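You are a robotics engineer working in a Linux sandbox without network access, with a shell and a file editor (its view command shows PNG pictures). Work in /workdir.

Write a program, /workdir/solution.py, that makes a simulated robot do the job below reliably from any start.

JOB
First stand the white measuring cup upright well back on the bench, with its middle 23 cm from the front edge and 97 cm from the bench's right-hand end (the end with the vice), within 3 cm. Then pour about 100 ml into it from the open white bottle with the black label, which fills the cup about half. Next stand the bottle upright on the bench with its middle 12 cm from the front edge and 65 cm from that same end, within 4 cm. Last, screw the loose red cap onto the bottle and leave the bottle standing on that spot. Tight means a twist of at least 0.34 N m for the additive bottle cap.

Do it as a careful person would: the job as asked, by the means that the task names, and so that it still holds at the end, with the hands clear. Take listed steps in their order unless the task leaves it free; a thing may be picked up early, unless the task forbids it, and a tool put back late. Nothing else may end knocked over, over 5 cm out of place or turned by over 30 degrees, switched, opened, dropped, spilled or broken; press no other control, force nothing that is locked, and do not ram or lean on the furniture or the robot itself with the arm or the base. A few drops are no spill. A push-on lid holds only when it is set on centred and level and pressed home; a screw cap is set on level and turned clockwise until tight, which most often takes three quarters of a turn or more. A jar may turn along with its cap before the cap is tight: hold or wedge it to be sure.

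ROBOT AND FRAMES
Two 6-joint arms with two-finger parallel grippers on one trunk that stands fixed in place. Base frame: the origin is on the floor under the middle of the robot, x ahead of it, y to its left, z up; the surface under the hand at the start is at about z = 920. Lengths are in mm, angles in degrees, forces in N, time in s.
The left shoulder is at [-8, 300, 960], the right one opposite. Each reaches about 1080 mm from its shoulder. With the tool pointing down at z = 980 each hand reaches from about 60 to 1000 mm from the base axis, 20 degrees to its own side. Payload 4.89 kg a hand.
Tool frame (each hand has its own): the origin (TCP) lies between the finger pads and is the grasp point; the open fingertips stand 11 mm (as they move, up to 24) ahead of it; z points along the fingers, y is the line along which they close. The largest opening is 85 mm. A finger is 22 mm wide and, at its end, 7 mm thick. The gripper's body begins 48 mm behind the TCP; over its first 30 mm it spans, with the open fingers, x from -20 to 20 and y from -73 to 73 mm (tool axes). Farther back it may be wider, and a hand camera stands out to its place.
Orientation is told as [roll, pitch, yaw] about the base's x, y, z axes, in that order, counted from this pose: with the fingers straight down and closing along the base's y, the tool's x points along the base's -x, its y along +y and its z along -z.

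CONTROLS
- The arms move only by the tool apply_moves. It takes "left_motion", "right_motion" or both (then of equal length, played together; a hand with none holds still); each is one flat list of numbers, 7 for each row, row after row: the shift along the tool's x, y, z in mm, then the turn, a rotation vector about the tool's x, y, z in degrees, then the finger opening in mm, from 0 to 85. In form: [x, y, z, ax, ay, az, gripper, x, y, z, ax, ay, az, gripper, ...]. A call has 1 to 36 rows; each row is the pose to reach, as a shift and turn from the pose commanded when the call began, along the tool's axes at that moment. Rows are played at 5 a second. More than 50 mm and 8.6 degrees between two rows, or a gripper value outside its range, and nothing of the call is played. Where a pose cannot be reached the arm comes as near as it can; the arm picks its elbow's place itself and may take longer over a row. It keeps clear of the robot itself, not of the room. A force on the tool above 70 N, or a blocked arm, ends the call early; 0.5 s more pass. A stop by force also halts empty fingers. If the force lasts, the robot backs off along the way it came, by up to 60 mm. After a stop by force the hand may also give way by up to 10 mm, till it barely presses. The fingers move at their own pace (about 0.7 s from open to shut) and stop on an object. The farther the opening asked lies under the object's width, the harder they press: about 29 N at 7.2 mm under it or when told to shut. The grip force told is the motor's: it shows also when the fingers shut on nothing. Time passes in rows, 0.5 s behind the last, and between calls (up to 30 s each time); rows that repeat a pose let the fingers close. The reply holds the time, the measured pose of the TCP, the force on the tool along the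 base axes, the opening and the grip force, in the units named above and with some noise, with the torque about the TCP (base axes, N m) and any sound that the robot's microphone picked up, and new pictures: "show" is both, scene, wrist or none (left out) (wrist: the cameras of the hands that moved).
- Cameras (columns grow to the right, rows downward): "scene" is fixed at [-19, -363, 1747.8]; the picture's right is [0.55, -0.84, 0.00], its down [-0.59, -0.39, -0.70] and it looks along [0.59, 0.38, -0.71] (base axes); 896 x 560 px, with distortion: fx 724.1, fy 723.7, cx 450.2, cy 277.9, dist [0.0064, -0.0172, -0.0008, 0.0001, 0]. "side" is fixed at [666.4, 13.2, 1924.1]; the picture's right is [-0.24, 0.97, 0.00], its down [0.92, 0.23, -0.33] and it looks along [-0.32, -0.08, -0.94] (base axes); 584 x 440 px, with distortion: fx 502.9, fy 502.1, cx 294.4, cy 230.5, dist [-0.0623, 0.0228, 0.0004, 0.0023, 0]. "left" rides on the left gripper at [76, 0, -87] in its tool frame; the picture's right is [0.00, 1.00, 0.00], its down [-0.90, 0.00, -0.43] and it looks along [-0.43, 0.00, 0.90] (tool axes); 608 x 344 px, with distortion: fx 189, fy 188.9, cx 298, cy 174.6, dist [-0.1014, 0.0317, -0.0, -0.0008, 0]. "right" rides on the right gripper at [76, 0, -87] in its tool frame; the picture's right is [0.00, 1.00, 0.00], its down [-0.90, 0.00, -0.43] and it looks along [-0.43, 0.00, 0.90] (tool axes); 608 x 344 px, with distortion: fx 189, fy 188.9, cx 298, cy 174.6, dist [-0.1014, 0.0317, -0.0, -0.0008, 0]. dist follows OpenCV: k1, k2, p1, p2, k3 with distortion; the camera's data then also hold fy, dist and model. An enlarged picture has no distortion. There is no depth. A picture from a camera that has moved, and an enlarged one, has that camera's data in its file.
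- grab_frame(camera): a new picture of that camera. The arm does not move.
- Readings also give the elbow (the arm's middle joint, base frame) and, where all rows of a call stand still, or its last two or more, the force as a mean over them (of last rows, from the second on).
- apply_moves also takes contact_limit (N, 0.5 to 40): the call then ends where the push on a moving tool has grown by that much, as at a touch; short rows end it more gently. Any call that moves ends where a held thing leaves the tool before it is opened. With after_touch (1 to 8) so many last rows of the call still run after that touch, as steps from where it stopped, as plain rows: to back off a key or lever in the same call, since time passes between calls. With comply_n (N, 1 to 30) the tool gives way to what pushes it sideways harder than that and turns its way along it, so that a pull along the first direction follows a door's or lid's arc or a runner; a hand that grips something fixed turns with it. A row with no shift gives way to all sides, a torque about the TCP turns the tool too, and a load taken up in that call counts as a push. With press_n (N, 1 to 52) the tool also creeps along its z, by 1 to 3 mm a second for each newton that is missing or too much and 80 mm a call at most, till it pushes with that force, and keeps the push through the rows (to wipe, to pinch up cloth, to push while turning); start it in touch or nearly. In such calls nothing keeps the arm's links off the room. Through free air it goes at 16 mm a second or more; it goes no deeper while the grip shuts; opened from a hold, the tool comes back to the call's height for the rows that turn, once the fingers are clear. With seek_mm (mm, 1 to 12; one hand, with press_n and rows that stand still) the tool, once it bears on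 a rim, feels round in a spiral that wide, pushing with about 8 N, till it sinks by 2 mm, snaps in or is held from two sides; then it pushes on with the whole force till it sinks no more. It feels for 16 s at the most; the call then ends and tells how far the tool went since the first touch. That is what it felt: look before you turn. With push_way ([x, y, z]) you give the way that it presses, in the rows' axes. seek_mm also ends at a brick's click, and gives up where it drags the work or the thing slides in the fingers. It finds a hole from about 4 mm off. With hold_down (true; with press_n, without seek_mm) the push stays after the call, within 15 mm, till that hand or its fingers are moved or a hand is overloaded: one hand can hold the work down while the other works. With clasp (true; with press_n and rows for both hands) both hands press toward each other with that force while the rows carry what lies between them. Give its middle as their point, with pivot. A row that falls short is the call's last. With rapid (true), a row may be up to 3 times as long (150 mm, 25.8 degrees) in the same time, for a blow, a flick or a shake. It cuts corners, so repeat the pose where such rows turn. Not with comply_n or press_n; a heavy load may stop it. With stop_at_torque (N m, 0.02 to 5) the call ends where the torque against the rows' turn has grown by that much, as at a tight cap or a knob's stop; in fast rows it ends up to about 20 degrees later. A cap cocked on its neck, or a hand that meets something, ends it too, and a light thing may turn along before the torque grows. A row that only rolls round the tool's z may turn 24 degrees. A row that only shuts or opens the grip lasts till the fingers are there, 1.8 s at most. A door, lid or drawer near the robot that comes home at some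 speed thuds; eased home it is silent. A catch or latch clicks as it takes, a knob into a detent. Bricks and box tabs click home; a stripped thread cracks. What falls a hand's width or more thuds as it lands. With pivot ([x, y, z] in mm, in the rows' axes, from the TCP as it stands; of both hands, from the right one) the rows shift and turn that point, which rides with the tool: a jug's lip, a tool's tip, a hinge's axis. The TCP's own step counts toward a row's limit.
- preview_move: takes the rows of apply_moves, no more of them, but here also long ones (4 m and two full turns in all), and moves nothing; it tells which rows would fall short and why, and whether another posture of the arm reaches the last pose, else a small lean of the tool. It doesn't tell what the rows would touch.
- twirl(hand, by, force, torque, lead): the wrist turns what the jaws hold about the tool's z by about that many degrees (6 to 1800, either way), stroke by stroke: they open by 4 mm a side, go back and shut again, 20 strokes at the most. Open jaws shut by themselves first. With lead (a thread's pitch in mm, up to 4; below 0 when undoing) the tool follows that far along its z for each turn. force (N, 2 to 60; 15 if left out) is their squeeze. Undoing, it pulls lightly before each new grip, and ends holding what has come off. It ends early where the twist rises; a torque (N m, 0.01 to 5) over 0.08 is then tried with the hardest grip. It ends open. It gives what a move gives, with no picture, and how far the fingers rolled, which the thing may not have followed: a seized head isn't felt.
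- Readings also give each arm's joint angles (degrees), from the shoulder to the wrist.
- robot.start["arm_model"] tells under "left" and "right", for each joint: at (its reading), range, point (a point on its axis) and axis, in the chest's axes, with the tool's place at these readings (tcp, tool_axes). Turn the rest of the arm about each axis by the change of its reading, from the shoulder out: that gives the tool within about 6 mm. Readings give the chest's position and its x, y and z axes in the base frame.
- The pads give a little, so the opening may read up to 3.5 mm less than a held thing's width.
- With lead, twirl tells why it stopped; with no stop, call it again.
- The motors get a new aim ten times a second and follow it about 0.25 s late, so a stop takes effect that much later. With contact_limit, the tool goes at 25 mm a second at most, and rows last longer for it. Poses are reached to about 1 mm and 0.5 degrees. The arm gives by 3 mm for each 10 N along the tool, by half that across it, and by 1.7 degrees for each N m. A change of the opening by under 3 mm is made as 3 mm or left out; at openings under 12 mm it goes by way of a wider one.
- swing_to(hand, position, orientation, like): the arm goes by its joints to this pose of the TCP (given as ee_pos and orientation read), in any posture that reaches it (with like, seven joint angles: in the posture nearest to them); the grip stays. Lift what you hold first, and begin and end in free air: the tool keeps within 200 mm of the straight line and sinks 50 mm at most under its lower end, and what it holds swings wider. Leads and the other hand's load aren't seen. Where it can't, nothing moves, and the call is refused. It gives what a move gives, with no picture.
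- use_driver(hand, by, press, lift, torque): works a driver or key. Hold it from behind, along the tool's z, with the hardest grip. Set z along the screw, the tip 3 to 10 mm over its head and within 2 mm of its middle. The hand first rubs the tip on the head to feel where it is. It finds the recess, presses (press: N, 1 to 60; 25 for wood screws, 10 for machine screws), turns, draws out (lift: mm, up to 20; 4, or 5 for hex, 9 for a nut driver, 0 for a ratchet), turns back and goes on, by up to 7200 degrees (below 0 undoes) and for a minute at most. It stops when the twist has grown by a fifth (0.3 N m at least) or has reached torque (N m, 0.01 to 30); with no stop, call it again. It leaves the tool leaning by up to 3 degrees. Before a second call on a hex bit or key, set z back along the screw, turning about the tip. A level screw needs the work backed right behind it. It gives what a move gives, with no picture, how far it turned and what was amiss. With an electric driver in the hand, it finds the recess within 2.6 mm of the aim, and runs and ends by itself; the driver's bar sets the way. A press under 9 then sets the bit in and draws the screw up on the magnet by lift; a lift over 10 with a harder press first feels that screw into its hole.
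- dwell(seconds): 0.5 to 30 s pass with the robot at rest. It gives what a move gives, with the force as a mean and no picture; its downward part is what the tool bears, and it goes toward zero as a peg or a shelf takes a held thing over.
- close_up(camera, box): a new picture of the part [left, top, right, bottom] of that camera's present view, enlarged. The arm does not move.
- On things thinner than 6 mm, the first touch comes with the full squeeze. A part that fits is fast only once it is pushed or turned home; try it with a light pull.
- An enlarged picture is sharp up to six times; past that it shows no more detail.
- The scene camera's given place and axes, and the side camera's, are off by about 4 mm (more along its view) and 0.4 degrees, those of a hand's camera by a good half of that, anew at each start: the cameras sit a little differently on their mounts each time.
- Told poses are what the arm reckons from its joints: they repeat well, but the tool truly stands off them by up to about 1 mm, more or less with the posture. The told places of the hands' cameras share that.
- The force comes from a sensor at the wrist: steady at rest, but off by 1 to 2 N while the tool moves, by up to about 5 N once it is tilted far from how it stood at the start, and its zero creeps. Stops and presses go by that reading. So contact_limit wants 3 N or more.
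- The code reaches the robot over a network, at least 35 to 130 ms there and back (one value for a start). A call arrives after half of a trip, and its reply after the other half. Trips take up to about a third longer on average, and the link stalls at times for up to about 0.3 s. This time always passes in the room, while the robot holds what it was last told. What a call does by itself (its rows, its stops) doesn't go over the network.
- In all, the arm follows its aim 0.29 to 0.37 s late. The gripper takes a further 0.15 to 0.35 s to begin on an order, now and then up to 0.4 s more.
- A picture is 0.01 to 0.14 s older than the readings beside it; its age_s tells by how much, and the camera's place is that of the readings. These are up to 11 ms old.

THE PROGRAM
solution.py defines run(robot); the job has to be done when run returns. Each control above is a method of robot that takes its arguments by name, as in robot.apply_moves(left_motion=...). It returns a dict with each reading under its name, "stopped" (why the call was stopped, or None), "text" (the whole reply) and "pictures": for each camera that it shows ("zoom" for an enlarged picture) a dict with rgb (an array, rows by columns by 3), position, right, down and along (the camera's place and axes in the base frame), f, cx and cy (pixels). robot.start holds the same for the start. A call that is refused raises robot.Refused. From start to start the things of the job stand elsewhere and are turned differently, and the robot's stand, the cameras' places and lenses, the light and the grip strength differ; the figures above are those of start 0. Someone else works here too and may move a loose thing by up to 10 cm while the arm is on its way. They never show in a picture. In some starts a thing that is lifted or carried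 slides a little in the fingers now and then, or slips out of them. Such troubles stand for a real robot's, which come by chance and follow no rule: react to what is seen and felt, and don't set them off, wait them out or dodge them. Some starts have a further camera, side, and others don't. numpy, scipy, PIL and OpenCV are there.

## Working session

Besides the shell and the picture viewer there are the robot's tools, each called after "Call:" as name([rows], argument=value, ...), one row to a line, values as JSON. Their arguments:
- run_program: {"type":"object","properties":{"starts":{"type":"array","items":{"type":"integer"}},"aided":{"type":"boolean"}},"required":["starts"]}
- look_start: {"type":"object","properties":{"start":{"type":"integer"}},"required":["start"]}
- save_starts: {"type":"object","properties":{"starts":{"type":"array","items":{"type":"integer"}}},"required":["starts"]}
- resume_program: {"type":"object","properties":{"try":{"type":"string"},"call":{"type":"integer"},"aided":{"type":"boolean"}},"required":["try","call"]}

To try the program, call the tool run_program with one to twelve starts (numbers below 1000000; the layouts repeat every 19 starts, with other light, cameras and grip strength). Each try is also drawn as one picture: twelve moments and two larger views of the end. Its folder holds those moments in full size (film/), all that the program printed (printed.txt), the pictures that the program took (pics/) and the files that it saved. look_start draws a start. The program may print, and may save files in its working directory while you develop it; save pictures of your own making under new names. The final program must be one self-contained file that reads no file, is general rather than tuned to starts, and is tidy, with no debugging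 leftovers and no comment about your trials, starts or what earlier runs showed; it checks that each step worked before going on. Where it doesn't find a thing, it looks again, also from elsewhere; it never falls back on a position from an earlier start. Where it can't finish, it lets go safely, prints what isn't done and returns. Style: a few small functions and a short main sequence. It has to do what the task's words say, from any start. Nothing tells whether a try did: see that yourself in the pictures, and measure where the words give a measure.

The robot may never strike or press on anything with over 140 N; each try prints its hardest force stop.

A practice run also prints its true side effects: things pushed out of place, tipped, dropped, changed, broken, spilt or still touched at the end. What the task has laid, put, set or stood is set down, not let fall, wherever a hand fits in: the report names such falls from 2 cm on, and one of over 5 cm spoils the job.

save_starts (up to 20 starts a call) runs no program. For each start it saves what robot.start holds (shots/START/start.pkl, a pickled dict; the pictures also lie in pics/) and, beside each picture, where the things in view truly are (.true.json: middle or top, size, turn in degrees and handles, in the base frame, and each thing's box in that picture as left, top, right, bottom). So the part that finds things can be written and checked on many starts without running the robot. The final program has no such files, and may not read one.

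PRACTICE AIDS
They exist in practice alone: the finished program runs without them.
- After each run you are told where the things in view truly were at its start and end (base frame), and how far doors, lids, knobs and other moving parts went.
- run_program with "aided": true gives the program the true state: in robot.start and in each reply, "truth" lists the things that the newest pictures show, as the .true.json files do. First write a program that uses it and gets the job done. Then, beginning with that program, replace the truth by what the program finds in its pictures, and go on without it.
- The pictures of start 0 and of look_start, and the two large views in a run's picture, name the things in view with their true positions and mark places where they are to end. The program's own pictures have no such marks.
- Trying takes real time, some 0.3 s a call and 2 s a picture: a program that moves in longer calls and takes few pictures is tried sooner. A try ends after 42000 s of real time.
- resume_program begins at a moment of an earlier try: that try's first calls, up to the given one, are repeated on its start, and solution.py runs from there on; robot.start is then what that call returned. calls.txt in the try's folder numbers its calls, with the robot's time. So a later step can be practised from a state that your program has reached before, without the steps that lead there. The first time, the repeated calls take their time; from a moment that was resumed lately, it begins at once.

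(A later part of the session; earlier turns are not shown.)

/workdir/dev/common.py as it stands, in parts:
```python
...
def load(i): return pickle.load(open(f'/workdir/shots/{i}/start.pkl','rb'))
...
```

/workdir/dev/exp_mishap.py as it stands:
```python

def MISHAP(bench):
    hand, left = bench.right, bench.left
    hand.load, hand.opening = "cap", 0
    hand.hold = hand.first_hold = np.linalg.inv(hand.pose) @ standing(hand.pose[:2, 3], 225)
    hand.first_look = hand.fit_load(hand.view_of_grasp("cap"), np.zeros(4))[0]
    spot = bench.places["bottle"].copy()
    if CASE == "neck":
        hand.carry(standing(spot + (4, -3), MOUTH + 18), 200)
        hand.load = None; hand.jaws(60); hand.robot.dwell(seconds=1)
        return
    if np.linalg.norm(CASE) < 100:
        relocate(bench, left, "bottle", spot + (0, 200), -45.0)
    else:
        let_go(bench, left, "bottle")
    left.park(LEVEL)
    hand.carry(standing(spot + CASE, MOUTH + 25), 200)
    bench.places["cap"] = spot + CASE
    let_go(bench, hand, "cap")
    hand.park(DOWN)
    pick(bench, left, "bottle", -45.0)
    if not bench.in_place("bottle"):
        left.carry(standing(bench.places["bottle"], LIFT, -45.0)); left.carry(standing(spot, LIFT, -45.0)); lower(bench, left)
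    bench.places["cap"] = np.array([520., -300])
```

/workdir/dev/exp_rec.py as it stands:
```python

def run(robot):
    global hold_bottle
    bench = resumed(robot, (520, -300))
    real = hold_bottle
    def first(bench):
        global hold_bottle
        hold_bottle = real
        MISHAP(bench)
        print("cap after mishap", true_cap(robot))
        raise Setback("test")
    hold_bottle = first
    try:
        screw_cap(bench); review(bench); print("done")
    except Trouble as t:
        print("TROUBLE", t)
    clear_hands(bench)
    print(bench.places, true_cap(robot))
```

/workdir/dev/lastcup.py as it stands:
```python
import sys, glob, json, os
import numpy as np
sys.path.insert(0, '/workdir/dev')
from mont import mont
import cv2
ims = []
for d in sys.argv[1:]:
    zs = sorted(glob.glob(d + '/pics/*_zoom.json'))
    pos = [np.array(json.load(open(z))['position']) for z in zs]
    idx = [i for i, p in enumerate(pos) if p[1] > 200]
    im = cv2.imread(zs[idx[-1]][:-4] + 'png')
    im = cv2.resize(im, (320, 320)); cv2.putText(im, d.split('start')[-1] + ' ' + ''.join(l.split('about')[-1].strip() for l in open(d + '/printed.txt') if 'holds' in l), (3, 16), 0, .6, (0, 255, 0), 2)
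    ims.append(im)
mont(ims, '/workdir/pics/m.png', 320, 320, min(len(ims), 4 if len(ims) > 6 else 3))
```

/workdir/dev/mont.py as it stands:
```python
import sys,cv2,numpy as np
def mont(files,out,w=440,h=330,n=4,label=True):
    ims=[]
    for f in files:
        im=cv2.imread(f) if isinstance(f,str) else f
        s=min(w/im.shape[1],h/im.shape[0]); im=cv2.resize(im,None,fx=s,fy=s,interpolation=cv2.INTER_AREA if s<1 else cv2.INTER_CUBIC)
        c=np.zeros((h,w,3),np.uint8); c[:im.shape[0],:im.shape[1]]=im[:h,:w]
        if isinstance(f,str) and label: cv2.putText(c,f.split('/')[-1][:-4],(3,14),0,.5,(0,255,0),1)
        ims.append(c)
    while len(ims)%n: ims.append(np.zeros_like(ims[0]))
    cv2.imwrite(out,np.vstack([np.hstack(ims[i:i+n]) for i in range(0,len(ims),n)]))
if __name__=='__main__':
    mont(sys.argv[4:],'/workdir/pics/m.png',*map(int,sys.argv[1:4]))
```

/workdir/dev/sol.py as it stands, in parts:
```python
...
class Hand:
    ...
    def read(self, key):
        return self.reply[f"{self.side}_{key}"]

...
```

Call:
resume_program(try="023_start4711", call=190, aided=true)

```text
start 4711: the program ran to its end; ended at 389 s after 104 calls; force stops 0; side effects: none; picture: runs/029_start4711/film.png
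truly, at the start (base frame, mm): measuring cup middle [441.0, 236.0, 960.0], turned 83.0 degrees; long workbench top [830.0, 450.0, 920.0], turned -180.0 degrees; additive bottle middle [660.0, -95.0, 1020.0], turned -13.0 degrees
truly, at the end (base frame, mm): measuring cup middle [606.0, 198.0, 960.0], turned 80.0 degrees; long workbench top [830.0, 450.0, 920.0], turned -180.0 degrees; additive bottle middle [500.0, -122.0, 1020.0], turned -29.0 degrees; paint tin middle [700.0, 300.0, 975.0], turned -90.0 degrees; socket case lid middle [538.0, -610.0, 956.0], turned to -0.0 degrees (shut 0.0, open 115.0); socket middle [694.0, 230.0, 938.0], turned -88.0 degrees; additive bottle cap middle [500.0, -122.0, 1130.0], turned -20.0 degrees; spark plug middle [683.0, 142.0, 930.0], turned -100.0 degrees; carburettor middle [700.0, 40.0, 949.0], turned -90.0 degrees; socket case middle [540.0, -610.0, 931.0], turned -90.0 degrees; sooty spark plug middle [783.0, 142.0, 930.0], turned -85.0 degrees; bench vice screw handle middle [708.0, -314.0, 1001.0], turned to 840.0 degrees (shut 0.0, open 4800.0); socket middle [693.0, 381.0, 937.0], turned -86.0 degrees; screwdriver middle [821.0, 176.0, 931.0], turned -93.0 degrees; piston middle [759.0, 389.0, 946.0], turned -92.0 degrees; fitted spark plug middle [870.0, 340.0, 991.0], turned -176.0 degrees
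truly, parts that move: bench vice screw handle turns from 0 (shut) to 4800 (open) degrees: 840 at the start, 840 to 840 on the way, 840 at the end; bench vice jaw slides from 0 (shut) to 80 (open) mm: 14 at the start, 14 to 14 on the way, 14 at the end; socket case lid turns from 0 (shut) to 115 (open) degrees: -0 at the start, -0 to -0 on the way, -0 at the end; chain splitter lever turns from 0 (shut) to 70 (open) degrees: -0 at the start, -0 to -0 on the way, -0 at the end; chain splitter ram slides from 0 (shut) to 28 (open) mm: -0 at the start, -0 to -0 on the way, -0 at the end
cap after mishap (array([ 506., -126., 1129.]), 0)
test
  STOP twirl the twist at the wrist rose to the torque asked for 543.0
done
{'cup': array([602.39607584, 197.84943673]), 'bottle': array([ 500.57878289, -120.92357164]), 'cap': array([ 520., -300.])} (array([ 500., -122., 1130.]), 0)
```

```bash
cd /workdir; (cat dev/sol.py dev/exp_base.py dev/exp_rec.py dev/exp_mishap.py; echo "CASE = (-20, 75)") > solution.py
```

```text
(no output)
```

Call:
resume_program(try="023_start4711", call=190, aided=true)

```text
start 4711: the program ran to its end; ended at 392 s after 171 calls; force stops 0; side effects: none; picture: runs/030_start4711/film.png
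truly, at the start (base frame, mm): measuring cup middle [441.0, 236.0, 960.0], turned 83.0 degrees; long workbench top [830.0, 450.0, 920.0], turned -180.0 degrees; additive bottle middle [660.0, -95.0, 1020.0], turned -13.0 degrees
truly, at the end (base frame, mm): measuring cup middle [606.0, 198.0, 960.0], turned 80.0 degrees; long workbench top [830.0, 450.0, 920.0], turned -180.0 degrees; additive bottle middle [501.0, -122.0, 1020.0], turned -30.0 degrees; paint tin middle [700.0, 300.0, 975.0], turned -90.0 degrees; socket case lid middle [538.0, -610.0, 956.0], turned to -0.0 degrees (shut 0.0, open 115.0); socket middle [694.0, 230.0, 938.0], turned -88.0 degrees; additive bottle cap middle [501.0, -122.0, 1129.0], turned 54.0 degrees; spark plug middle [683.0, 142.0, 930.0], turned -100.0 degrees; carburettor middle [700.0, 40.0, 949.0], turned -90.0 degrees; socket case middle [540.0, -610.0, 931.0], turned -90.0 degrees; sooty spark plug middle [783.0, 142.0, 930.0], turned -85.0 degrees; bench vice screw handle middle [708.0, -314.0, 1001.0], turned to 840.0 degrees (shut 0.0, open 4800.0); socket middle [693.0, 381.0, 937.0], turned -86.0 degrees; screwdriver middle [821.0, 176.0, 931.0], turned -93.0 degrees; piston middle [759.0, 389.0, 946.0], turned -92.0 degrees; fitted spark plug middle [870.0, 340.0, 991.0], turned -176.0 degrees
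truly, parts that move: bench vice screw handle turns from 0 (shut) to 4800 (open) degrees: 840 at the start, 840 to 840 on the way, 840 at the end; bench vice jaw slides from 0 (shut) to 80 (open) mm: 14 at the start, 14 to 14 on the way, 14 at the end; socket case lid turns from 0 (shut) to 115 (open) degrees: -0 at the start, -0 to -0 on the way, -0 at the end; chain splitter lever turns from 0 (shut) to 70 (open) degrees: -0 at the start, -0 to -0 on the way, -0 at the end; chain splitter ram slides from 0 (shut) to 28 (open) mm: -0 at the start, -0 to -0 on the way, -0 at the end; spark test button slides from 0 (shut) to 5 (open) mm: -0 at the start, -0 to -0 on the way, -0 at the end
cap after mishap (array([482., -48., 929.]), 0)
test
the bottle slipped in the fingers
  STOP apply_moves stopped in row 8 (right hand): the held thing left the tool; the commanded pose is now the 
the right hand was stopped: stopped in row 8 (right hand): the held thing left the tool; the commanded pose is now the measured one
  STOP twirl the twist at the wrist rose to the torque asked for 255.0
done
{'cup': array([602.54740831, 197.69592354]), 'bottle': array([ 501.80666042, -120.53573317]), 'cap': array([ 598.50393516, -121.08318499])} (array([ 501., -122., 1129.]), 0)
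```

View /workdir/runs/030_start4711/film.png

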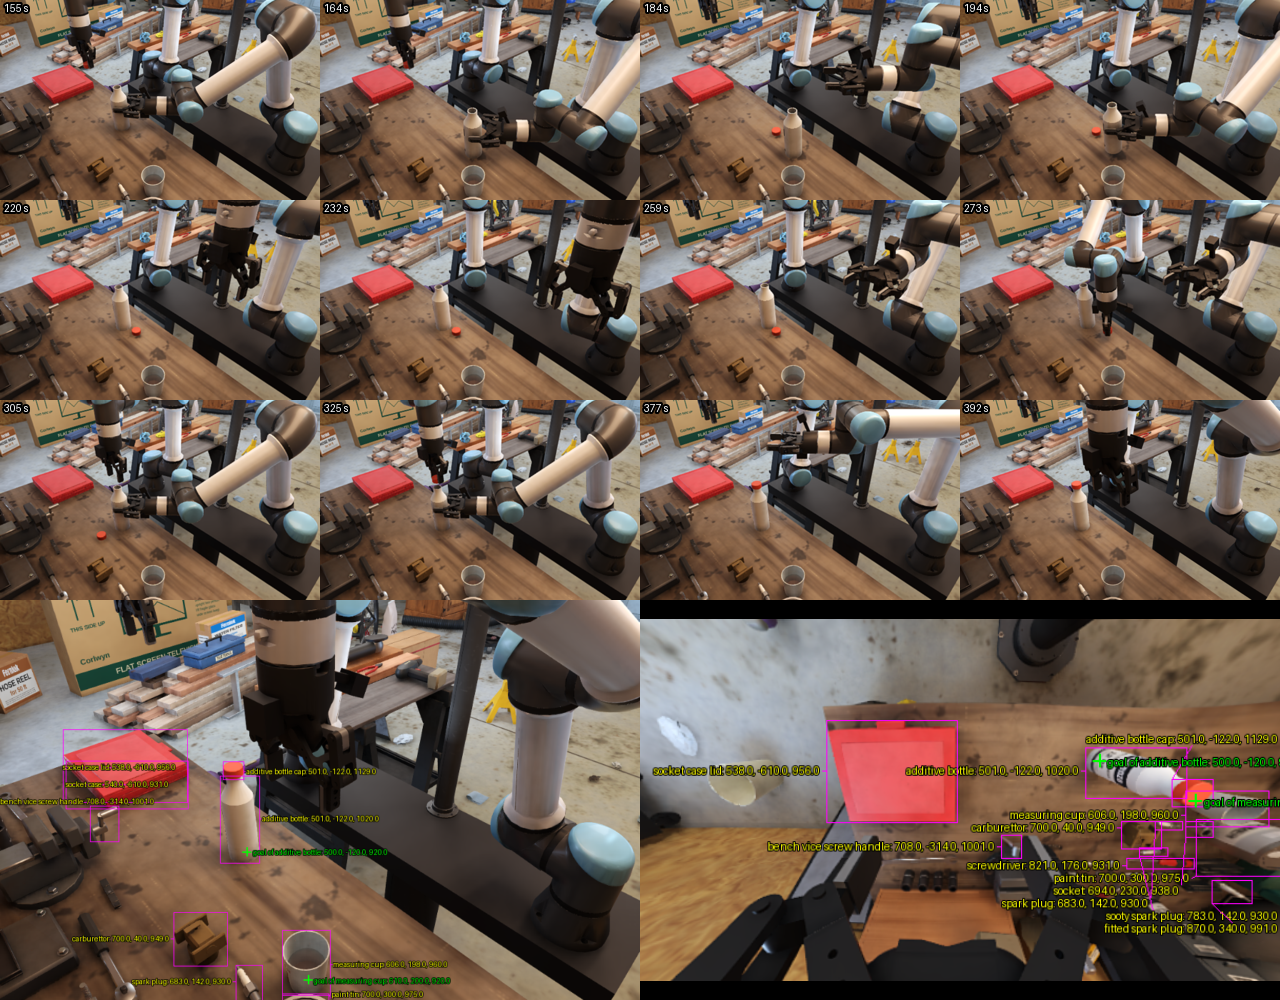

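```bash
cd /workdir; python3 - <<'EOF'
import glob, json, numpy as np
for f in sorted(glob.glob('runs/030_start4711/pics/*.json')):
    n = f.split('/')[-1][:-5]
    if 'true' in n or int(n[:3]) < 265 or int(n[:3]) > 375: continue
    j = json.load(open(f)); print(n, np.round(j['position']).astype(int).tolist(), end='; ')
EOF
```

```text
267_zoom [424, -122, 1267]; 276_right [504, -231, 1387]; 278_right [426, -577, 1387]; 280_left [506, 170, 1388]; 283_left [424, 401, 1385]; 288_left [362, 14, 1321]; 290_left [362, 16, 1111]; 293_left [393, -15, 1110]; 295_left [433, -56, 1111]; 298_left [435, -57, 1110]; 300_left [435, -57, 1135]; 307_right [424, 6, 1261]; 309_right [425, 8, 1151]; 311_zoom [425, 8, 1085]; 314_zoom [425, 7, 1031]; 316_zoom [425, 7, 1055]; 319_zoom [406, 58, 1056]; 321_zoom [495, 57, 1056]; 323_zoom [555, 28, 1055]; 331_left [361, 17, 1320]; 333_left [341, 18, 1321]; 335_left [340, 18, 1110]; 337_left [372, -12, 1110]; 339_left [414, -55, 1111]; 342_left [415, -54, 1111]; 344_left [415, -53, 1136]; 346_left [429, -88, 1135]; 348_left [438, -57, 1134]; 352_zoom [426, -120, 1265]; 354_zoom [425, -120, 1219]; 357_right [425, 7, 1261]; 359_right [660, -87, 1260]; 361_right [662, -82, 1150]; 363_zoom [662, -82, 1086]; 366_zoom [665, -82, 1031]; 368_zoom [668, -83, 1256]; 371_zoom [420, -116, 1258]; 373_zoom [419, -121, 1245]; 
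```

```bash
cd /workdir/runs/030_start4711/pics; python3 /workdir/dev/mont.py 380 220 3 298_left.png 300_left.png 331_left.png 316_zoom.png 321_zoom.png 323_zoom.png; cd /workdir; sed -n 255,300p runs/030_start4711/calls.txt | awk '{printf "%s:%s:%s ", $1,$2,substr($4,1,2)}'
```

```text
255:241.4:ap 256:241.5:gr 257:243.2:ap 258:243.3:gr 259:244.4:ap 260:244.5:gr 261:245.8:ap 262:245.8:gr 263:246.8:ap 264:249.1:ap 265:249.1:gr 266:251.9:ap 267:252.0:gr 268:253.6:ap 269:254.6:ap 270:256.5:ap 271:258.8:ap 272:262.7:ap 273:262.7:gr 274:264.9:ap 275:264.9:gr 276:266.3:ap 277:266.3:cl 278:267.6:ap 279:269.9:ap 280:269.9:cl 281:271.4:ap 282:271.5:cl 283:272.8:ap 284:272.9:cl 285:274.3:ap 286:274.4:cl 287:275.7:ap 288:275.8:cl 289:277.7:ap 290:279.8:ap 291:281.4:ap 292:282.7:ap 293:284.8:ap 294:287.2:ap 295:287.2:gr 296:288.2:ap 297:288.2:gr 298:290.0:ap 299:290.0:gr 300:291.1:ap 
```

View /workdir/pics/m.png

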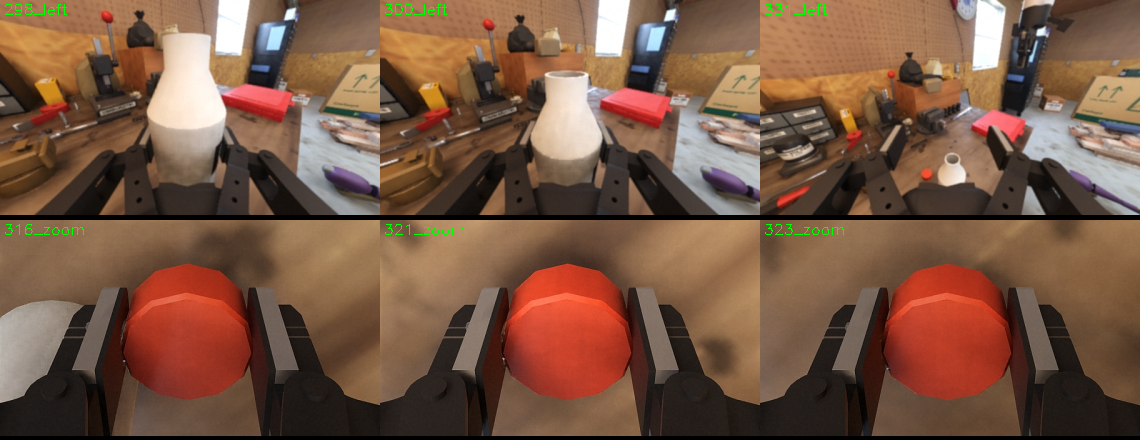

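```bash
cd /workdir; cp dev/sol.py solution.py; cp dev/sol.py dev/sol_v31.py; python3 -c "import ast;ast.parse(open('solution.py').read())"; grep -n -i "truth\|dbg\|open(\|start [0-9]\|trial run" solution.py; sed -n '/^def stand_bottle/,$p' solution.py | sed -n '1,20p;108,175p'
```

```text
def stand_bottle(bench):
    for _ in range(5):
        relocate(bench, bench.right, "bottle", bench.spot(*SPOTS["bottle"]))
        if check_place(bench, bench.right, "bottle"):
            bench.right.park(DOWN)
            return
    raise Trouble("the bottle does not stand on its spot")


def hold_bottle(bench):
    pick(bench, bench.left, "bottle", HOLD_HEADING)
    if not bench.in_place("bottle"):
        transport(bench, bench.left, bench.spot(*SPOTS["bottle"]), HOLD_HEADING)
        lower(bench, bench.left)


def view_of_mouth(hand, place):
    """A picture of the bottle's mouth from above, and whether the cap lies on it."""
    hand.opening = JAWS["cap"][0]
    hand.move(standing(place, MOUTH + 60) @ DOWN)
    if not check_place(bench, bench.left, "bottle", 35):
        raise Trouble("the bottle has left its spot")
    bench.left.park(DOWN)
    bench.left.move(standing(bench.places["cup"], 300) @ DOWN)
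    if not check_place(bench, bench.left, "cup", 24):
        stand_cup(bench)


def clear_hands(bench):
    for hand in (bench.right, bench.left):
        try:
            if hand.load:
                let_go(bench, hand, hand.load)
            hand.jaws(85)
            hand.rise(TRAVEL_Z)
        except (Trouble, hand.robot.Refused) as trouble:
            print(trouble)


def run(robot):
    bench = Bench(robot)
    steps = [stand_cup, pour, stand_bottle, screw_cap, review]
    try:
        bench.locate("cup", "bottle", "cap")
        while steps:
            steps[0](bench)
            steps.pop(0)
        print("the job is done")
    except (Trouble, robot.Refused) as trouble:
        print(f"{trouble}; not done: " + ", ".join(step.__name__.replace("_", " ") for step in steps))
    clear_hands(bench)
```

Call:
run_program(starts=[3001,3002,3003,3004,3005,3006,3007,3008,3009,3010])

```text
start 3001: the program ran to its end; ended at 237 s after 258 calls; force stops 0; side effects: none; picture: runs/031_start3001/film.png
truly, at the start (base frame, mm): measuring cup middle [441.0, 236.0, 960.0], turned 83.0 degrees; long workbench top [830.0, 450.0, 920.0], turned 180.0 degrees; additive bottle middle [660.0, -95.0, 1020.0], turned -13.0 degrees; additive bottle cap middle [520.0, -300.0, 929.0], turned 180.0 degrees; bench vice screw handle middle [708.0, -314.0, 1001.0], turned to 840.0 degrees (shut 0.0, open 4800.0); carburettor middle [700.0, 40.0, 949.0], turned -90.0 degrees
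truly, at the end (base frame, mm): measuring cup middle [611.0, 197.0, 960.0], turned 83.0 degrees; long workbench top [830.0, 450.0, 920.0], turned 180.0 degrees; additive bottle middle [502.0, -121.0, 1020.0], turned -21.0 degrees; paint tin middle [700.0, 300.0, 975.0], turned -90.0 degrees; socket middle [694.0, 230.0, 938.0], turned -88.0 degrees; socket case lid middle [538.0, -610.0, 956.0], turned to -0.0 degrees (shut 0.0, open 115.0); additive bottle cap middle [502.0, -121.0, 1130.0], turned -94.0 degrees; spark plug middle [683.0, 142.0, 930.0], turned -100.0 degrees; carburettor middle [700.0, 40.0, 949.0], turned -90.0 degrees; socket case middle [540.0, -610.0, 931.0], turned -90.0 degrees; sooty spark plug middle [783.0, 141.0, 930.0], turned -85.0 degrees; socket middle [693.0, 381.0, 937.0], turned -86.0 degrees; bench vice screw handle middle [708.0, -314.0, 1001.0], turned to 840.0 degrees (shut 0.0, open 4800.0); screwdriver middle [821.0, 175.0, 931.0], turned -93.0 degrees; piston middle [759.0, 389.0, 946.0], turned -92.0 degrees; fitted spark plug middle [870.0, 340.0, 991.0], turned -176.0 degrees
truly, parts that move: bench vice screw handle turns from 0 (shut) to 4800 (open) degrees: 840 at the start, 840 to 840 on the way, 840 at the end; bench vice jaw slides from 0 (shut) to 80 (open) mm: 14 at the start, 14 to 14 on the way, 14 at the end; chain splitter lever turns from 0 (shut) to 70 (open) degrees: -0 at the start, -0 to -0 on the way, -0 at the end; chain splitter ram slides from 0 (shut) to 28 (open) mm: -0 at the start, -0 to -0 on the way, -0 at the end; socket case lid turns from 0 (shut) to 115 (open) degrees: -0 at the start, -0 to -0 on the way, -0 at the end; spark test button slides from 0 (shut) to 5 (open) mm: -0 at the start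, -0 to -0 on the way, -0 at the end
the cup holds about 97 ml
the job is done

start 3002: the program ran to its end; ended at 249 s after 226 calls; force stops 0; side effects: none; picture: runs/031_start3002/film.png
truly, at the start (base frame, mm): measuring cup middle [464.0, -206.0, 960.0], turned -5.0 degrees; additive bottle middle [573.0, 9.0, 1020.0], turned -48.0 degrees; additive bottle cap middle [520.0, -300.0, 929.0], turned 180.0 degrees
truly, at the end (base frame, mm): measuring cup middle [611.0, 201.0, 960.0], turned -5.0 degrees; long workbench top [830.0, 450.0, 920.0], turned 180.0 degrees; additive bottle middle [500.0, -118.0, 1020.0], turned -59.0 degrees; paint tin middle [700.0, 300.0, 975.0], turned -90.0 degrees; socket case lid middle [538.0, -610.0, 956.0], turned to -0.0 degrees (shut 0.0, open 115.0); socket middle [694.0, 230.0, 938.0], turned -88.0 degrees; additive bottle cap middle [500.0, -118.0, 1130.0], turned -99.0 degrees; spark plug middle [683.0, 142.0, 930.0], turned -100.0 degrees; carburettor middle [700.0, 40.0, 949.0], turned -90.0 degrees; socket case middle [540.0, -610.0, 931.0], turned -90.0 degrees; sooty spark plug middle [783.0, 141.0, 930.0], turned -85.0 degrees; socket middle [693.0, 381.0, 937.0], turned -86.0 degrees; bench vice screw handle middle [708.0, -314.0, 1001.0], turned to 840.0 degrees (shut 0.0, open 4800.0); screwdriver middle [821.0, 175.0, 931.0], turned -93.0 degrees; piston middle [759.0, 389.0, 946.0], turned -92.0 degrees; fitted spark plug middle [870.0, 340.0, 991.0], turned -176.0 degrees
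truly, parts that move: bench vice screw handle turns from 0 (shut) to 4800 (open) degrees: 840 at the start, 840 to 840 on the way, 840 at the end; bench vice jaw slides from 0 (shut) to 80 (open) mm: 14 at the start, 14 to 14 on the way, 14 at the end; chain splitter lever turns from 0 (shut) to 70 (open) degrees: -0 at the start, -0 to -0 on the way, -0 at the end; chain splitter ram slides from 0 (shut) to 28 (open) mm: -0 at the start, -0 to -0 on the way, -0 at the end; socket case lid turns from 0 (shut) to 115 (open) degrees: -0 at the start, -0 to -0 on the way, -0 at the end; spark test button slides from 0 (shut) to 5 (open) mm: -0 at the start, -0 to -0 on the way, -0 at the end
the cup holds about 100 ml
the job is done

start 3003: the program ran to its end; ended at 217 s after 217 calls; force stops 0; side effects: none; picture: runs/031_start3003/film.png
truly, at the start (base frame, mm): measuring cup middle [508.0, 94.0, 960.0], turned 92.0 degrees; additive bottle middle [569.0, -84.0, 1020.0], turned -35.0 degrees; additive bottle cap middle [520.0, -300.0, 929.0], turned 180.0 degrees; bench vice screw handle middle [708.0, -314.0, 1001.0], turned to 840.0 degrees (shut 0.0, open 4800.0); bench vice jaw middle [785.0, -320.0, 999.0], slid to 14.0 (shut 0.0, open 80.0); paint tin middle [700.0, 300.0, 975.0], turned -90.0 degrees; spark plug middle [683.0, 142.0, 930.0], turned -100.0 degrees; socket middle [694.0, 230.0, 938.0], turned -88.0 degrees; carburettor middle [700.0, 40.0, 949.0], turned -90.0 degrees; piece of chain middle [760.0, -200.0, 925.0], turned -95.0 degrees; socket middle [693.0, 381.0, 937.0], turned -86.0 degrees
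truly, at the end (base frame, mm): measuring cup middle [609.0, 197.0, 960.0], turned 92.0 degrees; long workbench top [830.0, 450.0, 920.0], turned 180.0 degrees; additive bottle middle [503.0, -122.0, 1020.0], turned -40.0 degrees; paint tin middle [700.0, 300.0, 975.0], turned -90.0 degrees; socket case lid middle [538.0, -610.0, 956.0], turned to -0.0 degrees (shut 0.0, open 115.0); additive bottle cap middle [503.0, -122.0, 1130.0], turned -92.0 degrees; socket middle [694.0, 230.0, 938.0], turned -88.0 degrees; spark plug middle [683.0, 142.0, 930.0], turned -100.0 degrees; carburettor middle [700.0, 40.0, 949.0], turned -90.0 degrees; socket case middle [540.0, -610.0, 931.0], turned -90.0 degrees; sooty spark plug middle [783.0, 141.0, 930.0], turned -85.0 degrees; bench vice screw handle middle [708.0, -314.0, 1001.0], turned to 840.0 degrees (shut 0.0, open 4800.0); socket middle [693.0, 381.0, 937.0], turned -86.0 degrees; screwdriver middle [821.0, 175.0, 931.0], turned -93.0 degrees; piston middle [759.0, 389.0, 946.0], turned -92.0 degrees; fitted spark plug middle [870.0, 340.0, 991.0], turned -176.0 degrees
truly, parts that move: bench vice screw handle turns from 0 (shut) to 4800 (open) degrees: 840 at the start, 840 to 840 on the way, 840 at the end; bench vice jaw slides from 0 (shut) to 80 (open) mm: 14 at the start, 14 to 14 on the way, 14 at the end; chain splitter lever turns from 0 (shut) to 70 (open) degrees: -0 at the start, -0 to -0 on the way, -0 at the end; chain splitter ram slides from 0 (shut) to 28 (open) mm: -0 at the start, -0 to -0 on the way, -0 at the end; socket case lid turns from 0 (shut) to 115 (open) degrees: -0 at the start, -0 to -0 on the way, -0 at the end; spark test button slides from 0 (shut) to 5 (open) mm: -0 at the start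, -0 to -0 on the way, -0 at the end
the cup holds about 101 ml
the job is done

start 3004: the program ran to its end; ended at 221 s after 214 calls; force stops 0; side effects: none; picture: runs/031_start3004/film.png
truly, at the start (base frame, mm): measuring cup middle [520.0, 210.0, 960.0], turned 99.0 degrees; additive bottle middle [529.0, -128.0, 1020.0], turned -79.0 degrees; additive bottle cap middle [520.0, -300.0, 929.0], turned 180.0 degrees
truly, at the end (base frame, mm): measuring cup middle [609.0, 199.0, 960.0], turned 101.0 degrees; long workbench top [830.0, 450.0, 920.0], turned -180.0 degrees; additive bottle middle [501.0, -123.0, 1020.0], turned -89.0 degrees; paint tin middle [700.0, 300.0, 975.0], turned -90.0 degrees; socket case lid middle [538.0, -610.0, 956.0], turned to -0.0 degrees (shut 0.0, open 115.0); additive bottle cap middle [501.0, -123.0, 1130.0], turned -96.0 degrees; socket middle [694.0, 230.0, 938.0], turned -88.0 degrees; spark plug middle [683.0, 142.0, 930.0], turned -100.0 degrees; carburettor middle [700.0, 40.0, 949.0], turned -90.0 degrees; socket case middle [540.0, -610.0, 931.0], turned -90.0 degrees; sooty spark plug middle [783.0, 142.0, 930.0], turned -85.0 degrees; bench vice screw handle middle [708.0, -314.0, 1001.0], turned to 840.0 degrees (shut 0.0, open 4800.0); socket middle [693.0, 381.0, 937.0], turned -86.0 degrees; screwdriver middle [821.0, 176.0, 931.0], turned -93.0 degrees; piston middle [759.0, 389.0, 946.0], turned -92.0 degrees; fitted spark plug middle [870.0, 340.0, 991.0], turned -176.0 degrees
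truly, parts that move: bench vice screw handle turns from 0 (shut) to 4800 (open) degrees: 840 at the start, 840 to 840 on the way, 840 at the end; bench vice jaw slides from 0 (shut) to 80 (open) mm: 14 at the start, 14 to 14 on the way, 14 at the end; chain splitter lever turns from 0 (shut) to 70 (open) degrees: -0 at the start, -0 to -0 on the way, -0 at the end; chain splitter ram slides from 0 (shut) to 28 (open) mm: -0 at the start, -0 to -0 on the way, -0 at the end; socket case lid turns from 0 (shut) to 115 (open) degrees: -0 at the start, -0 to -0 on the way, -0 at the end; spark test button slides from 0 (shut) to 5 (open) mm: -0 at the start, -0 to -0 on the way, -0 at the end
the cup holds about 90 ml
the job is done

start 3005: the program ran to its end; ended at 262 s after 255 calls; force stops 0; side effects: none; picture: runs/031_start3005/film.png
truly, at the start (base frame, mm): measuring cup middle [553.0, -225.0, 960.0], turned 78.0 degrees; long workbench top [830.0, 450.0, 920.0], turned -180.0 degrees; additive bottle middle [741.0, -47.0, 1020.0], turned 89.0 degrees; additive bottle cap middle [520.0, -300.0, 929.0], turned 180.0 degrees; carburettor middle [700.0, 40.0, 949.0], turned -90.0 degrees; spark plug middle [683.0, 142.0, 930.0], turned -100.0 degrees
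truly, at the end (base frame, mm): measuring cup middle [611.0, 198.0, 960.0], turned 76.0 degrees; long workbench top [830.0, 450.0, 920.0], turned -180.0 degrees; additive bottle middle [506.0, -123.0, 1020.0], turned 90.0 degrees; paint tin middle [700.0, 300.0, 975.0], turned -90.0 degrees; socket case lid middle [538.0, -610.0, 956.0], turned to -0.0 degrees (shut 0.0, open 115.0); socket middle [694.0, 230.0, 938.0], turned -88.0 degrees; additive bottle cap middle [506.0, -123.0, 1129.0], turned -89.0 degrees; spark plug middle [683.0, 142.0, 930.0], turned -100.0 degrees; carburettor middle [700.0, 40.0, 949.0], turned -90.0 degrees; socket case middle [540.0, -610.0, 931.0], turned -90.0 degrees; sooty spark plug middle [783.0, 142.0, 930.0], turned -85.0 degrees; socket middle [693.0, 381.0, 937.0], turned -86.0 degrees; bench vice screw handle middle [708.0, -314.0, 1001.0], turned to 840.0 degrees (shut 0.0, open 4800.0); screwdriver middle [821.0, 176.0, 931.0], turned -93.0 degrees; piston middle [759.0, 389.0, 946.0], turned -92.0 degrees; fitted spark plug middle [870.0, 340.0, 991.0], turned -176.0 degrees
truly, parts that move: bench vice screw handle turns from 0 (shut) to 4800 (open) degrees: 840 at the start, 840 to 840 on the way, 840 at the end; bench vice jaw slides from 0 (shut) to 80 (open) mm: 14 at the start, 14 to 14 on the way, 14 at the end; chain splitter ram slides from 0 (shut) to 28 (open) mm: -0 at the start, -0 to -0 on the way, -0 at the end; chain splitter lever turns from 0 (shut) to 70 (open) degrees: -0 at the start, -0 to -0 on the way, -0 at the end; socket case lid turns from 0 (shut) to 115 (open) degrees: -0 at the start, -0 to -0 on the way, -0 at the end; spark test button slides from 0 (shut) to 5 (open) mm: -0 at the start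, -0 to -0 on the way, -0 at the end
the cup holds about 91 ml
the job is done

start 3006: the program ran to its end; ended at 240 s after 243 calls; force stops 0; side effects: none; picture: runs/031_start3006/film.png
truly, at the start (base frame, mm): measuring cup middle [673.0, -51.0, 960.0], turned 10.0 degrees; long workbench top [830.0, 450.0, 920.0], turned -180.0 degrees; additive bottle middle [568.0, -224.0, 1020.0], turned -107.0 degrees; additive bottle cap middle [520.0, -300.0, 929.0], turned 180.0 degrees; bench vice screw handle middle [708.0, -314.0, 1001.0], turned to 840.0 degrees (shut 0.0, open 4800.0); bench vice jaw middle [785.0, -320.0, 999.0], slid to 14.0 (shut 0.0, open 80.0); socket case lid middle [538.0, -610.0, 956.0], turned to -0.0 degrees (shut 0.0, open 115.0)
truly, at the end (base frame, mm): measuring cup middle [611.0, 200.0, 960.0], turned 10.0 degrees; long workbench top [830.0, 450.0, 920.0], turned -180.0 degrees; additive bottle middle [495.0, -119.0, 1020.0], turned -119.0 degrees; paint tin middle [700.0, 300.0, 975.0], turned -90.0 degrees; socket case lid middle [538.0, -610.0, 956.0], turned to -0.0 degrees (shut 0.0, open 115.0); socket middle [694.0, 230.0, 938.0], turned -88.0 degrees; additive bottle cap middle [495.0, -119.0, 1130.0], turned -96.0 degrees; spark plug middle [683.0, 142.0, 930.0], turned -100.0 degrees; carburettor middle [700.0, 40.0, 949.0], turned -90.0 degrees; socket case middle [540.0, -610.0, 931.0], turned -90.0 degrees; sooty spark plug middle [783.0, 142.0, 930.0], turned -85.0 degrees; socket middle [693.0, 381.0, 937.0], turned -86.0 degrees; bench vice screw handle middle [708.0, -314.0, 1001.0], turned to 840.0 degrees (shut 0.0, open 4800.0); screwdriver middle [821.0, 176.0,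 931.0], turned -93.0 degrees; piston middle [759.0, 389.0, 946.0], turned -92.0 degrees; fitted spark plug middle [870.0, 340.0, 991.0], turned -176.0 degrees
truly, parts that move: bench vice screw handle turns from 0 (shut) to 4800 (open) degrees: 840 at the start, 840 to 840 on the way, 840 at the end; bench vice jaw slides from 0 (shut) to 80 (open) mm: 14 at the start, 14 to 14 on the way, 14 at the end; socket case lid turns from 0 (shut) to 115 (open) degrees: -0 at the start, -0 to -0 on the way, -0 at the end; chain splitter lever turns from 0 (shut) to 70 (open) degrees: -0 at the start, -0 to -0 on the way, -0 at the end; chain splitter ram slides from 0 (shut) to 28 (open) mm: -0 at the start, -0 to -0 on the way, -0 at the end; spark test button slides from 0 (shut) to 5 (open) mm: -0 at the start, -0 to -0 on the way, -0 at the end
the bottle slipped in the fingers
the cup holds about 100 ml
the job is done

start 3007: the program ran to its end; ended at 229 s after 229 calls; force stops 0; side effects: none; picture: runs/031_start3007/film.png
truly, at the start (base frame, mm): measuring cup middle [611.0, 115.0, 960.0], turned 177.0 degrees; long workbench top [830.0, 450.0, 920.0], turned 180.0 degrees; additive bottle middle [577.0, -229.0, 1020.0], turned -5.0 degrees; additive bottle cap middle [520.0, -300.0, 929.0], turned 180.0 degrees; bench vice screw handle middle [708.0, -314.0, 1001.0], turned to 840.0 degrees (shut 0.0, open 4800.0)
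truly, at the end (base frame, mm): measuring cup middle [609.0, 206.0, 960.0], turned 177.0 degrees; long workbench top [830.0, 450.0, 920.0], turned 180.0 degrees; additive bottle middle [498.0, -113.0, 1020.0], turned -10.0 degrees; paint tin middle [700.0, 300.0, 975.0], turned -90.0 degrees; socket case lid middle [538.0, -610.0, 956.0], turned to -0.0 degrees (shut 0.0, open 115.0); socket middle [694.0, 230.0, 938.0], turned -88.0 degrees; additive bottle cap middle [498.0, -113.0, 1130.0], turned -92.0 degrees; spark plug middle [683.0, 142.0, 930.0], turned -100.0 degrees; carburettor middle [700.0, 40.0, 949.0], turned -90.0 degrees; socket case middle [540.0, -610.0, 931.0], turned -90.0 degrees; sooty spark plug middle [783.0, 141.0, 930.0], turned -85.0 degrees; socket middle [693.0, 381.0, 937.0], turned -86.0 degrees; bench vice screw handle middle [708.0, -314.0, 1001.0], turned to 840.0 degrees (shut 0.0, open 4800.0); screwdriver middle [821.0, 175.0, 931.0], turned -93.0 degrees; piston middle [759.0, 389.0, 946.0], turned -92.0 degrees; fitted spark plug middle [870.0, 340.0, 991.0], turned -176.0 degrees
truly, parts that move: bench vice screw handle turns from 0 (shut) to 4800 (open) degrees: 840 at the start, 840 to 840 on the way, 840 at the end; bench vice jaw slides from 0 (shut) to 80 (open) mm: 14 at the start, 14 to 14 on the way, 14 at the end; chain splitter lever turns from 0 (shut) to 70 (open) degrees: -0 at the start, -0 to -0 on the way, -0 at the end; chain splitter ram slides from 0 (shut) to 28 (open) mm: -0 at the start, -0 to -0 on the way, -0 at the end; socket case lid turns from 0 (shut) to 115 (open) degrees: -0 at the start, -0 to -0 on the way, -0 at the end; spark test button slides from 0 (shut) to 5 (open) mm: -0 at the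 start, -0 to -0 on the way, -0 at the end
the cup holds about 100 ml
the job is done

start 3008: the program ran to its end; ended at 235 s after 220 calls; force stops 0; side effects: none; picture: runs/031_start3008/film.png
truly, at the start (base frame, mm): measuring cup middle [520.0, 135.0, 960.0], turned 7.0 degrees; long workbench top [830.0, 450.0, 920.0], turned -180.0 degrees; additive bottle middle [537.0, -148.0, 1020.0], turned 118.0 degrees; paint tin middle [700.0, 300.0, 975.0], turned -90.0 degrees; spark plug middle [683.0, 142.0, 930.0], turned -100.0 degrees; socket middle [694.0, 230.0, 938.0], turned -88.0 degrees; carburettor middle [700.0, 40.0, 949.0], turned -90.0 degrees; additive bottle cap middle [520.0, -300.0, 929.0], turned 180.0 degrees
truly, at the end (base frame, mm): measuring cup middle [612.0, 204.0, 960.0], turned 8.0 degrees; long workbench top [830.0, 450.0, 920.0], turned -180.0 degrees; additive bottle middle [499.0, -117.0, 1020.0], turned 120.0 degrees; paint tin middle [700.0, 300.0, 975.0], turned -90.0 degrees; socket case lid middle [538.0, -610.0, 956.0], turned to -0.0 degrees (shut 0.0, open 115.0); socket middle [694.0, 230.0, 938.0], turned -88.0 degrees; additive bottle cap middle [499.0, -117.0, 1130.0], turned -82.0 degrees; spark plug middle [683.0, 142.0, 930.0], turned -100.0 degrees; carburettor middle [700.0, 40.0, 949.0], turned -90.0 degrees; socket case middle [540.0, -610.0, 931.0], turned -90.0 degrees; sooty spark plug middle [783.0, 142.0, 930.0], turned -85.0 degrees; socket middle [693.0, 381.0, 937.0], turned -86.0 degrees; bench vice screw handle middle [708.0, -314.0, 1001.0], turned to 840.0 degrees (shut 0.0, open 4800.0); screwdriver middle [821.0, 176.0, 931.0], turned -93.0 degrees;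 piston middle [759.0, 389.0, 946.0], turned -92.0 degrees; fitted spark plug middle [870.0, 340.0, 991.0], turned -176.0 degrees
truly, parts that move: bench vice screw handle turns from 0 (shut) to 4800 (open) degrees: 840 at the start, 840 to 840 on the way, 840 at the end; bench vice jaw slides from 0 (shut) to 80 (open) mm: 14 at the start, 14 to 14 on the way, 14 at the end; chain splitter lever turns from 0 (shut) to 70 (open) degrees: -0 at the start, -0 to -0 on the way, -0 at the end; chain splitter ram slides from 0 (shut) to 28 (open) mm: -0 at the start, -0 to -0 on the way, -0 at the end; socket case lid turns from 0 (shut) to 115 (open) degrees: -0 at the start, -0 to -0 on the way, -0 at the end; spark test button slides from 0 (shut) to 5 (open) mm: -0 at the start, -0 to -0 on the way, -0 at the end
the cup holds about 106 ml
the job is done

start 3009: the program ran to its end; ended at 235 s after 213 calls; force stops 0; side effects: none; picture: runs/031_start3009/film.png
truly, at the start (base frame, mm): measuring cup middle [586.0, -16.0, 960.0], turned -7.0 degrees; long workbench top [830.0, 450.0, 920.0], turned -180.0 degrees; additive bottle middle [574.0, -204.0, 1020.0], turned -46.0 degrees; additive bottle cap middle [520.0, -300.0, 929.0], turned 180.0 degrees; carburettor middle [700.0, 40.0, 949.0], turned -90.0 degrees; spark plug middle [683.0, 142.0, 930.0], turned -100.0 degrees; bench vice screw handle middle [708.0, -314.0, 1001.0], turned to 840.0 degrees (shut 0.0, open 4800.0)
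truly, at the end (base frame, mm): measuring cup middle [607.0, 204.0, 960.0], turned -8.0 degrees; long workbench top [830.0, 450.0, 920.0], turned -180.0 degrees; additive bottle middle [498.0, -114.0, 1020.0], turned -59.0 degrees; paint tin middle [700.0, 300.0, 975.0], turned -90.0 degrees; socket case lid middle [538.0, -610.0, 956.0], turned to -0.0 degrees (shut 0.0, open 115.0); socket middle [694.0, 230.0, 938.0], turned -88.0 degrees; additive bottle cap middle [498.0, -114.0, 1130.0], turned -100.0 degrees; spark plug middle [683.0, 142.0, 930.0], turned -100.0 degrees; carburettor middle [700.0, 40.0, 949.0], turned -90.0 degrees; socket case middle [540.0, -610.0, 931.0], turned -90.0 degrees; sooty spark plug middle [783.0, 142.0, 930.0], turned -85.0 degrees; socket middle [693.0, 381.0, 937.0], turned -86.0 degrees; bench vice screw handle middle [708.0, -314.0, 1001.0], turned to 840.0 degrees (shut 0.0, open 4800.0); screwdriver middle [821.0, 176.0, 931.0], turned -93.0 degrees; piston middle [759.0, 389.0, 946.0], turned -92.0 degrees; fitted spark plug middle [870.0, 340.0, 991.0], turned -176.0 degrees
truly, parts that move: bench vice screw handle turns from 0 (shut) to 4800 (open) degrees: 840 at the start, 840 to 840 on the way, 840 at the end; bench vice jaw slides from 0 (shut) to 80 (open) mm: 14 at the start, 14 to 14 on the way, 14 at the end; chain splitter lever turns from 0 (shut) to 70 (open) degrees: -0 at the start, -0 to -0 on the way, -0 at the end; chain splitter ram slides from 0 (shut) to 28 (open) mm: -0 at the start, -0 to -0 on the way, -0 at the end; socket case lid turns from 0 (shut) to 115 (open) degrees: -0 at the start, -0 to -0 on the way, -0 at the end; spark test button slides from 0 (shut) to 5 (open) mm: -0 at the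 start, -0 to -0 on the way, -0 at the end
the cup holds about 94 ml
the job is done

start 3010: the program ran to its end; ended at 237 s after 241 calls; force stops 0; side effects: none; picture: runs/031_start3010/film.png
truly, at the start (base frame, mm): measuring cup middle [503.0, -129.0, 960.0], turned -102.0 degrees; long workbench top [830.0, 450.0, 920.0], turned -180.0 degrees; additive bottle middle [662.0, -402.0, 1020.0], turned -40.0 degrees; additive bottle cap middle [520.0, -300.0, 929.0], turned 180.0 degrees; bench vice screw handle middle [708.0, -314.0, 1001.0], turned to 840.0 degrees (shut 0.0, open 4800.0); socket case lid middle [538.0, -610.0, 956.0], turned to -0.0 degrees (shut 0.0, open 115.0); socket case middle [540.0, -610.0, 931.0], turned -90.0 degrees
truly, at the end (base frame, mm): measuring cup middle [607.0, 200.0, 960.0], turned -105.0 degrees; long workbench top [830.0, 450.0, 920.0], turned -180.0 degrees; additive bottle middle [503.0, -122.0, 1020.0], turned -50.0 degrees; paint tin middle [700.0, 300.0, 975.0], turned -90.0 degrees; socket case lid middle [538.0, -610.0, 956.0], turned to -0.0 degrees (shut 0.0, open 115.0); additive bottle cap middle [503.0, -122.0, 1130.0], turned -92.0 degrees; socket middle [694.0, 230.0, 938.0], turned -88.0 degrees; spark plug middle [683.0, 142.0, 930.0], turned -100.0 degrees; carburettor middle [700.0, 40.0, 949.0], turned -90.0 degrees; socket case middle [540.0, -610.0, 931.0], turned -90.0 degrees; sooty spark plug middle [783.0, 142.0, 930.0], turned -85.0 degrees; bench vice screw handle middle [708.0, -314.0, 1001.0], turned to 840.0 degrees (shut 0.0, open 4800.0); socket middle [693.0, 381.0, 937.0], turned -86.0 degrees; screwdriver middle [821.0, 176.0, 931.0],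 turned -93.0 degrees; piston middle [759.0, 389.0, 946.0], turned -92.0 degrees; fitted spark plug middle [870.0, 340.0, 991.0], turned -176.0 degrees
truly, parts that move: bench vice screw handle turns from 0 (shut) to 4800 (open) degrees: 840 at the start, 840 to 840 on the way, 840 at the end; socket case lid turns from 0 (shut) to 115 (open) degrees: -0 at the start, -0 to -0 on the way, -0 at the end; bench vice jaw slides from 0 (shut) to 80 (open) mm: 14 at the start, 14 to 14 on the way, 14 at the end; chain splitter lever turns from 0 (shut) to 70 (open) degrees: -0 at the start, -0 to -0 on the way, -0 at the end; chain splitter ram slides from 0 (shut) to 28 (open) mm: -0 at the start, -0 to -0 on the way, -0 at the end; spark test button slides from 0 (shut) to 5 (open) mm: -0 at the start, -0 to -0 on the way, -0 at the end
the cup holds about 100 ml
the job is done
```

```bash
cd /workdir; python3 dev/lastcup.py runs/031_start*; python3 -c "
import cv2; im=cv2.imread('pics/m.png'); cv2.imwrite('pics/m31.png', cv2.resize(im,None,fx=.7,fy=.7,interpolation=cv2.INTER_AREA))"
```

```text
(no output)
```

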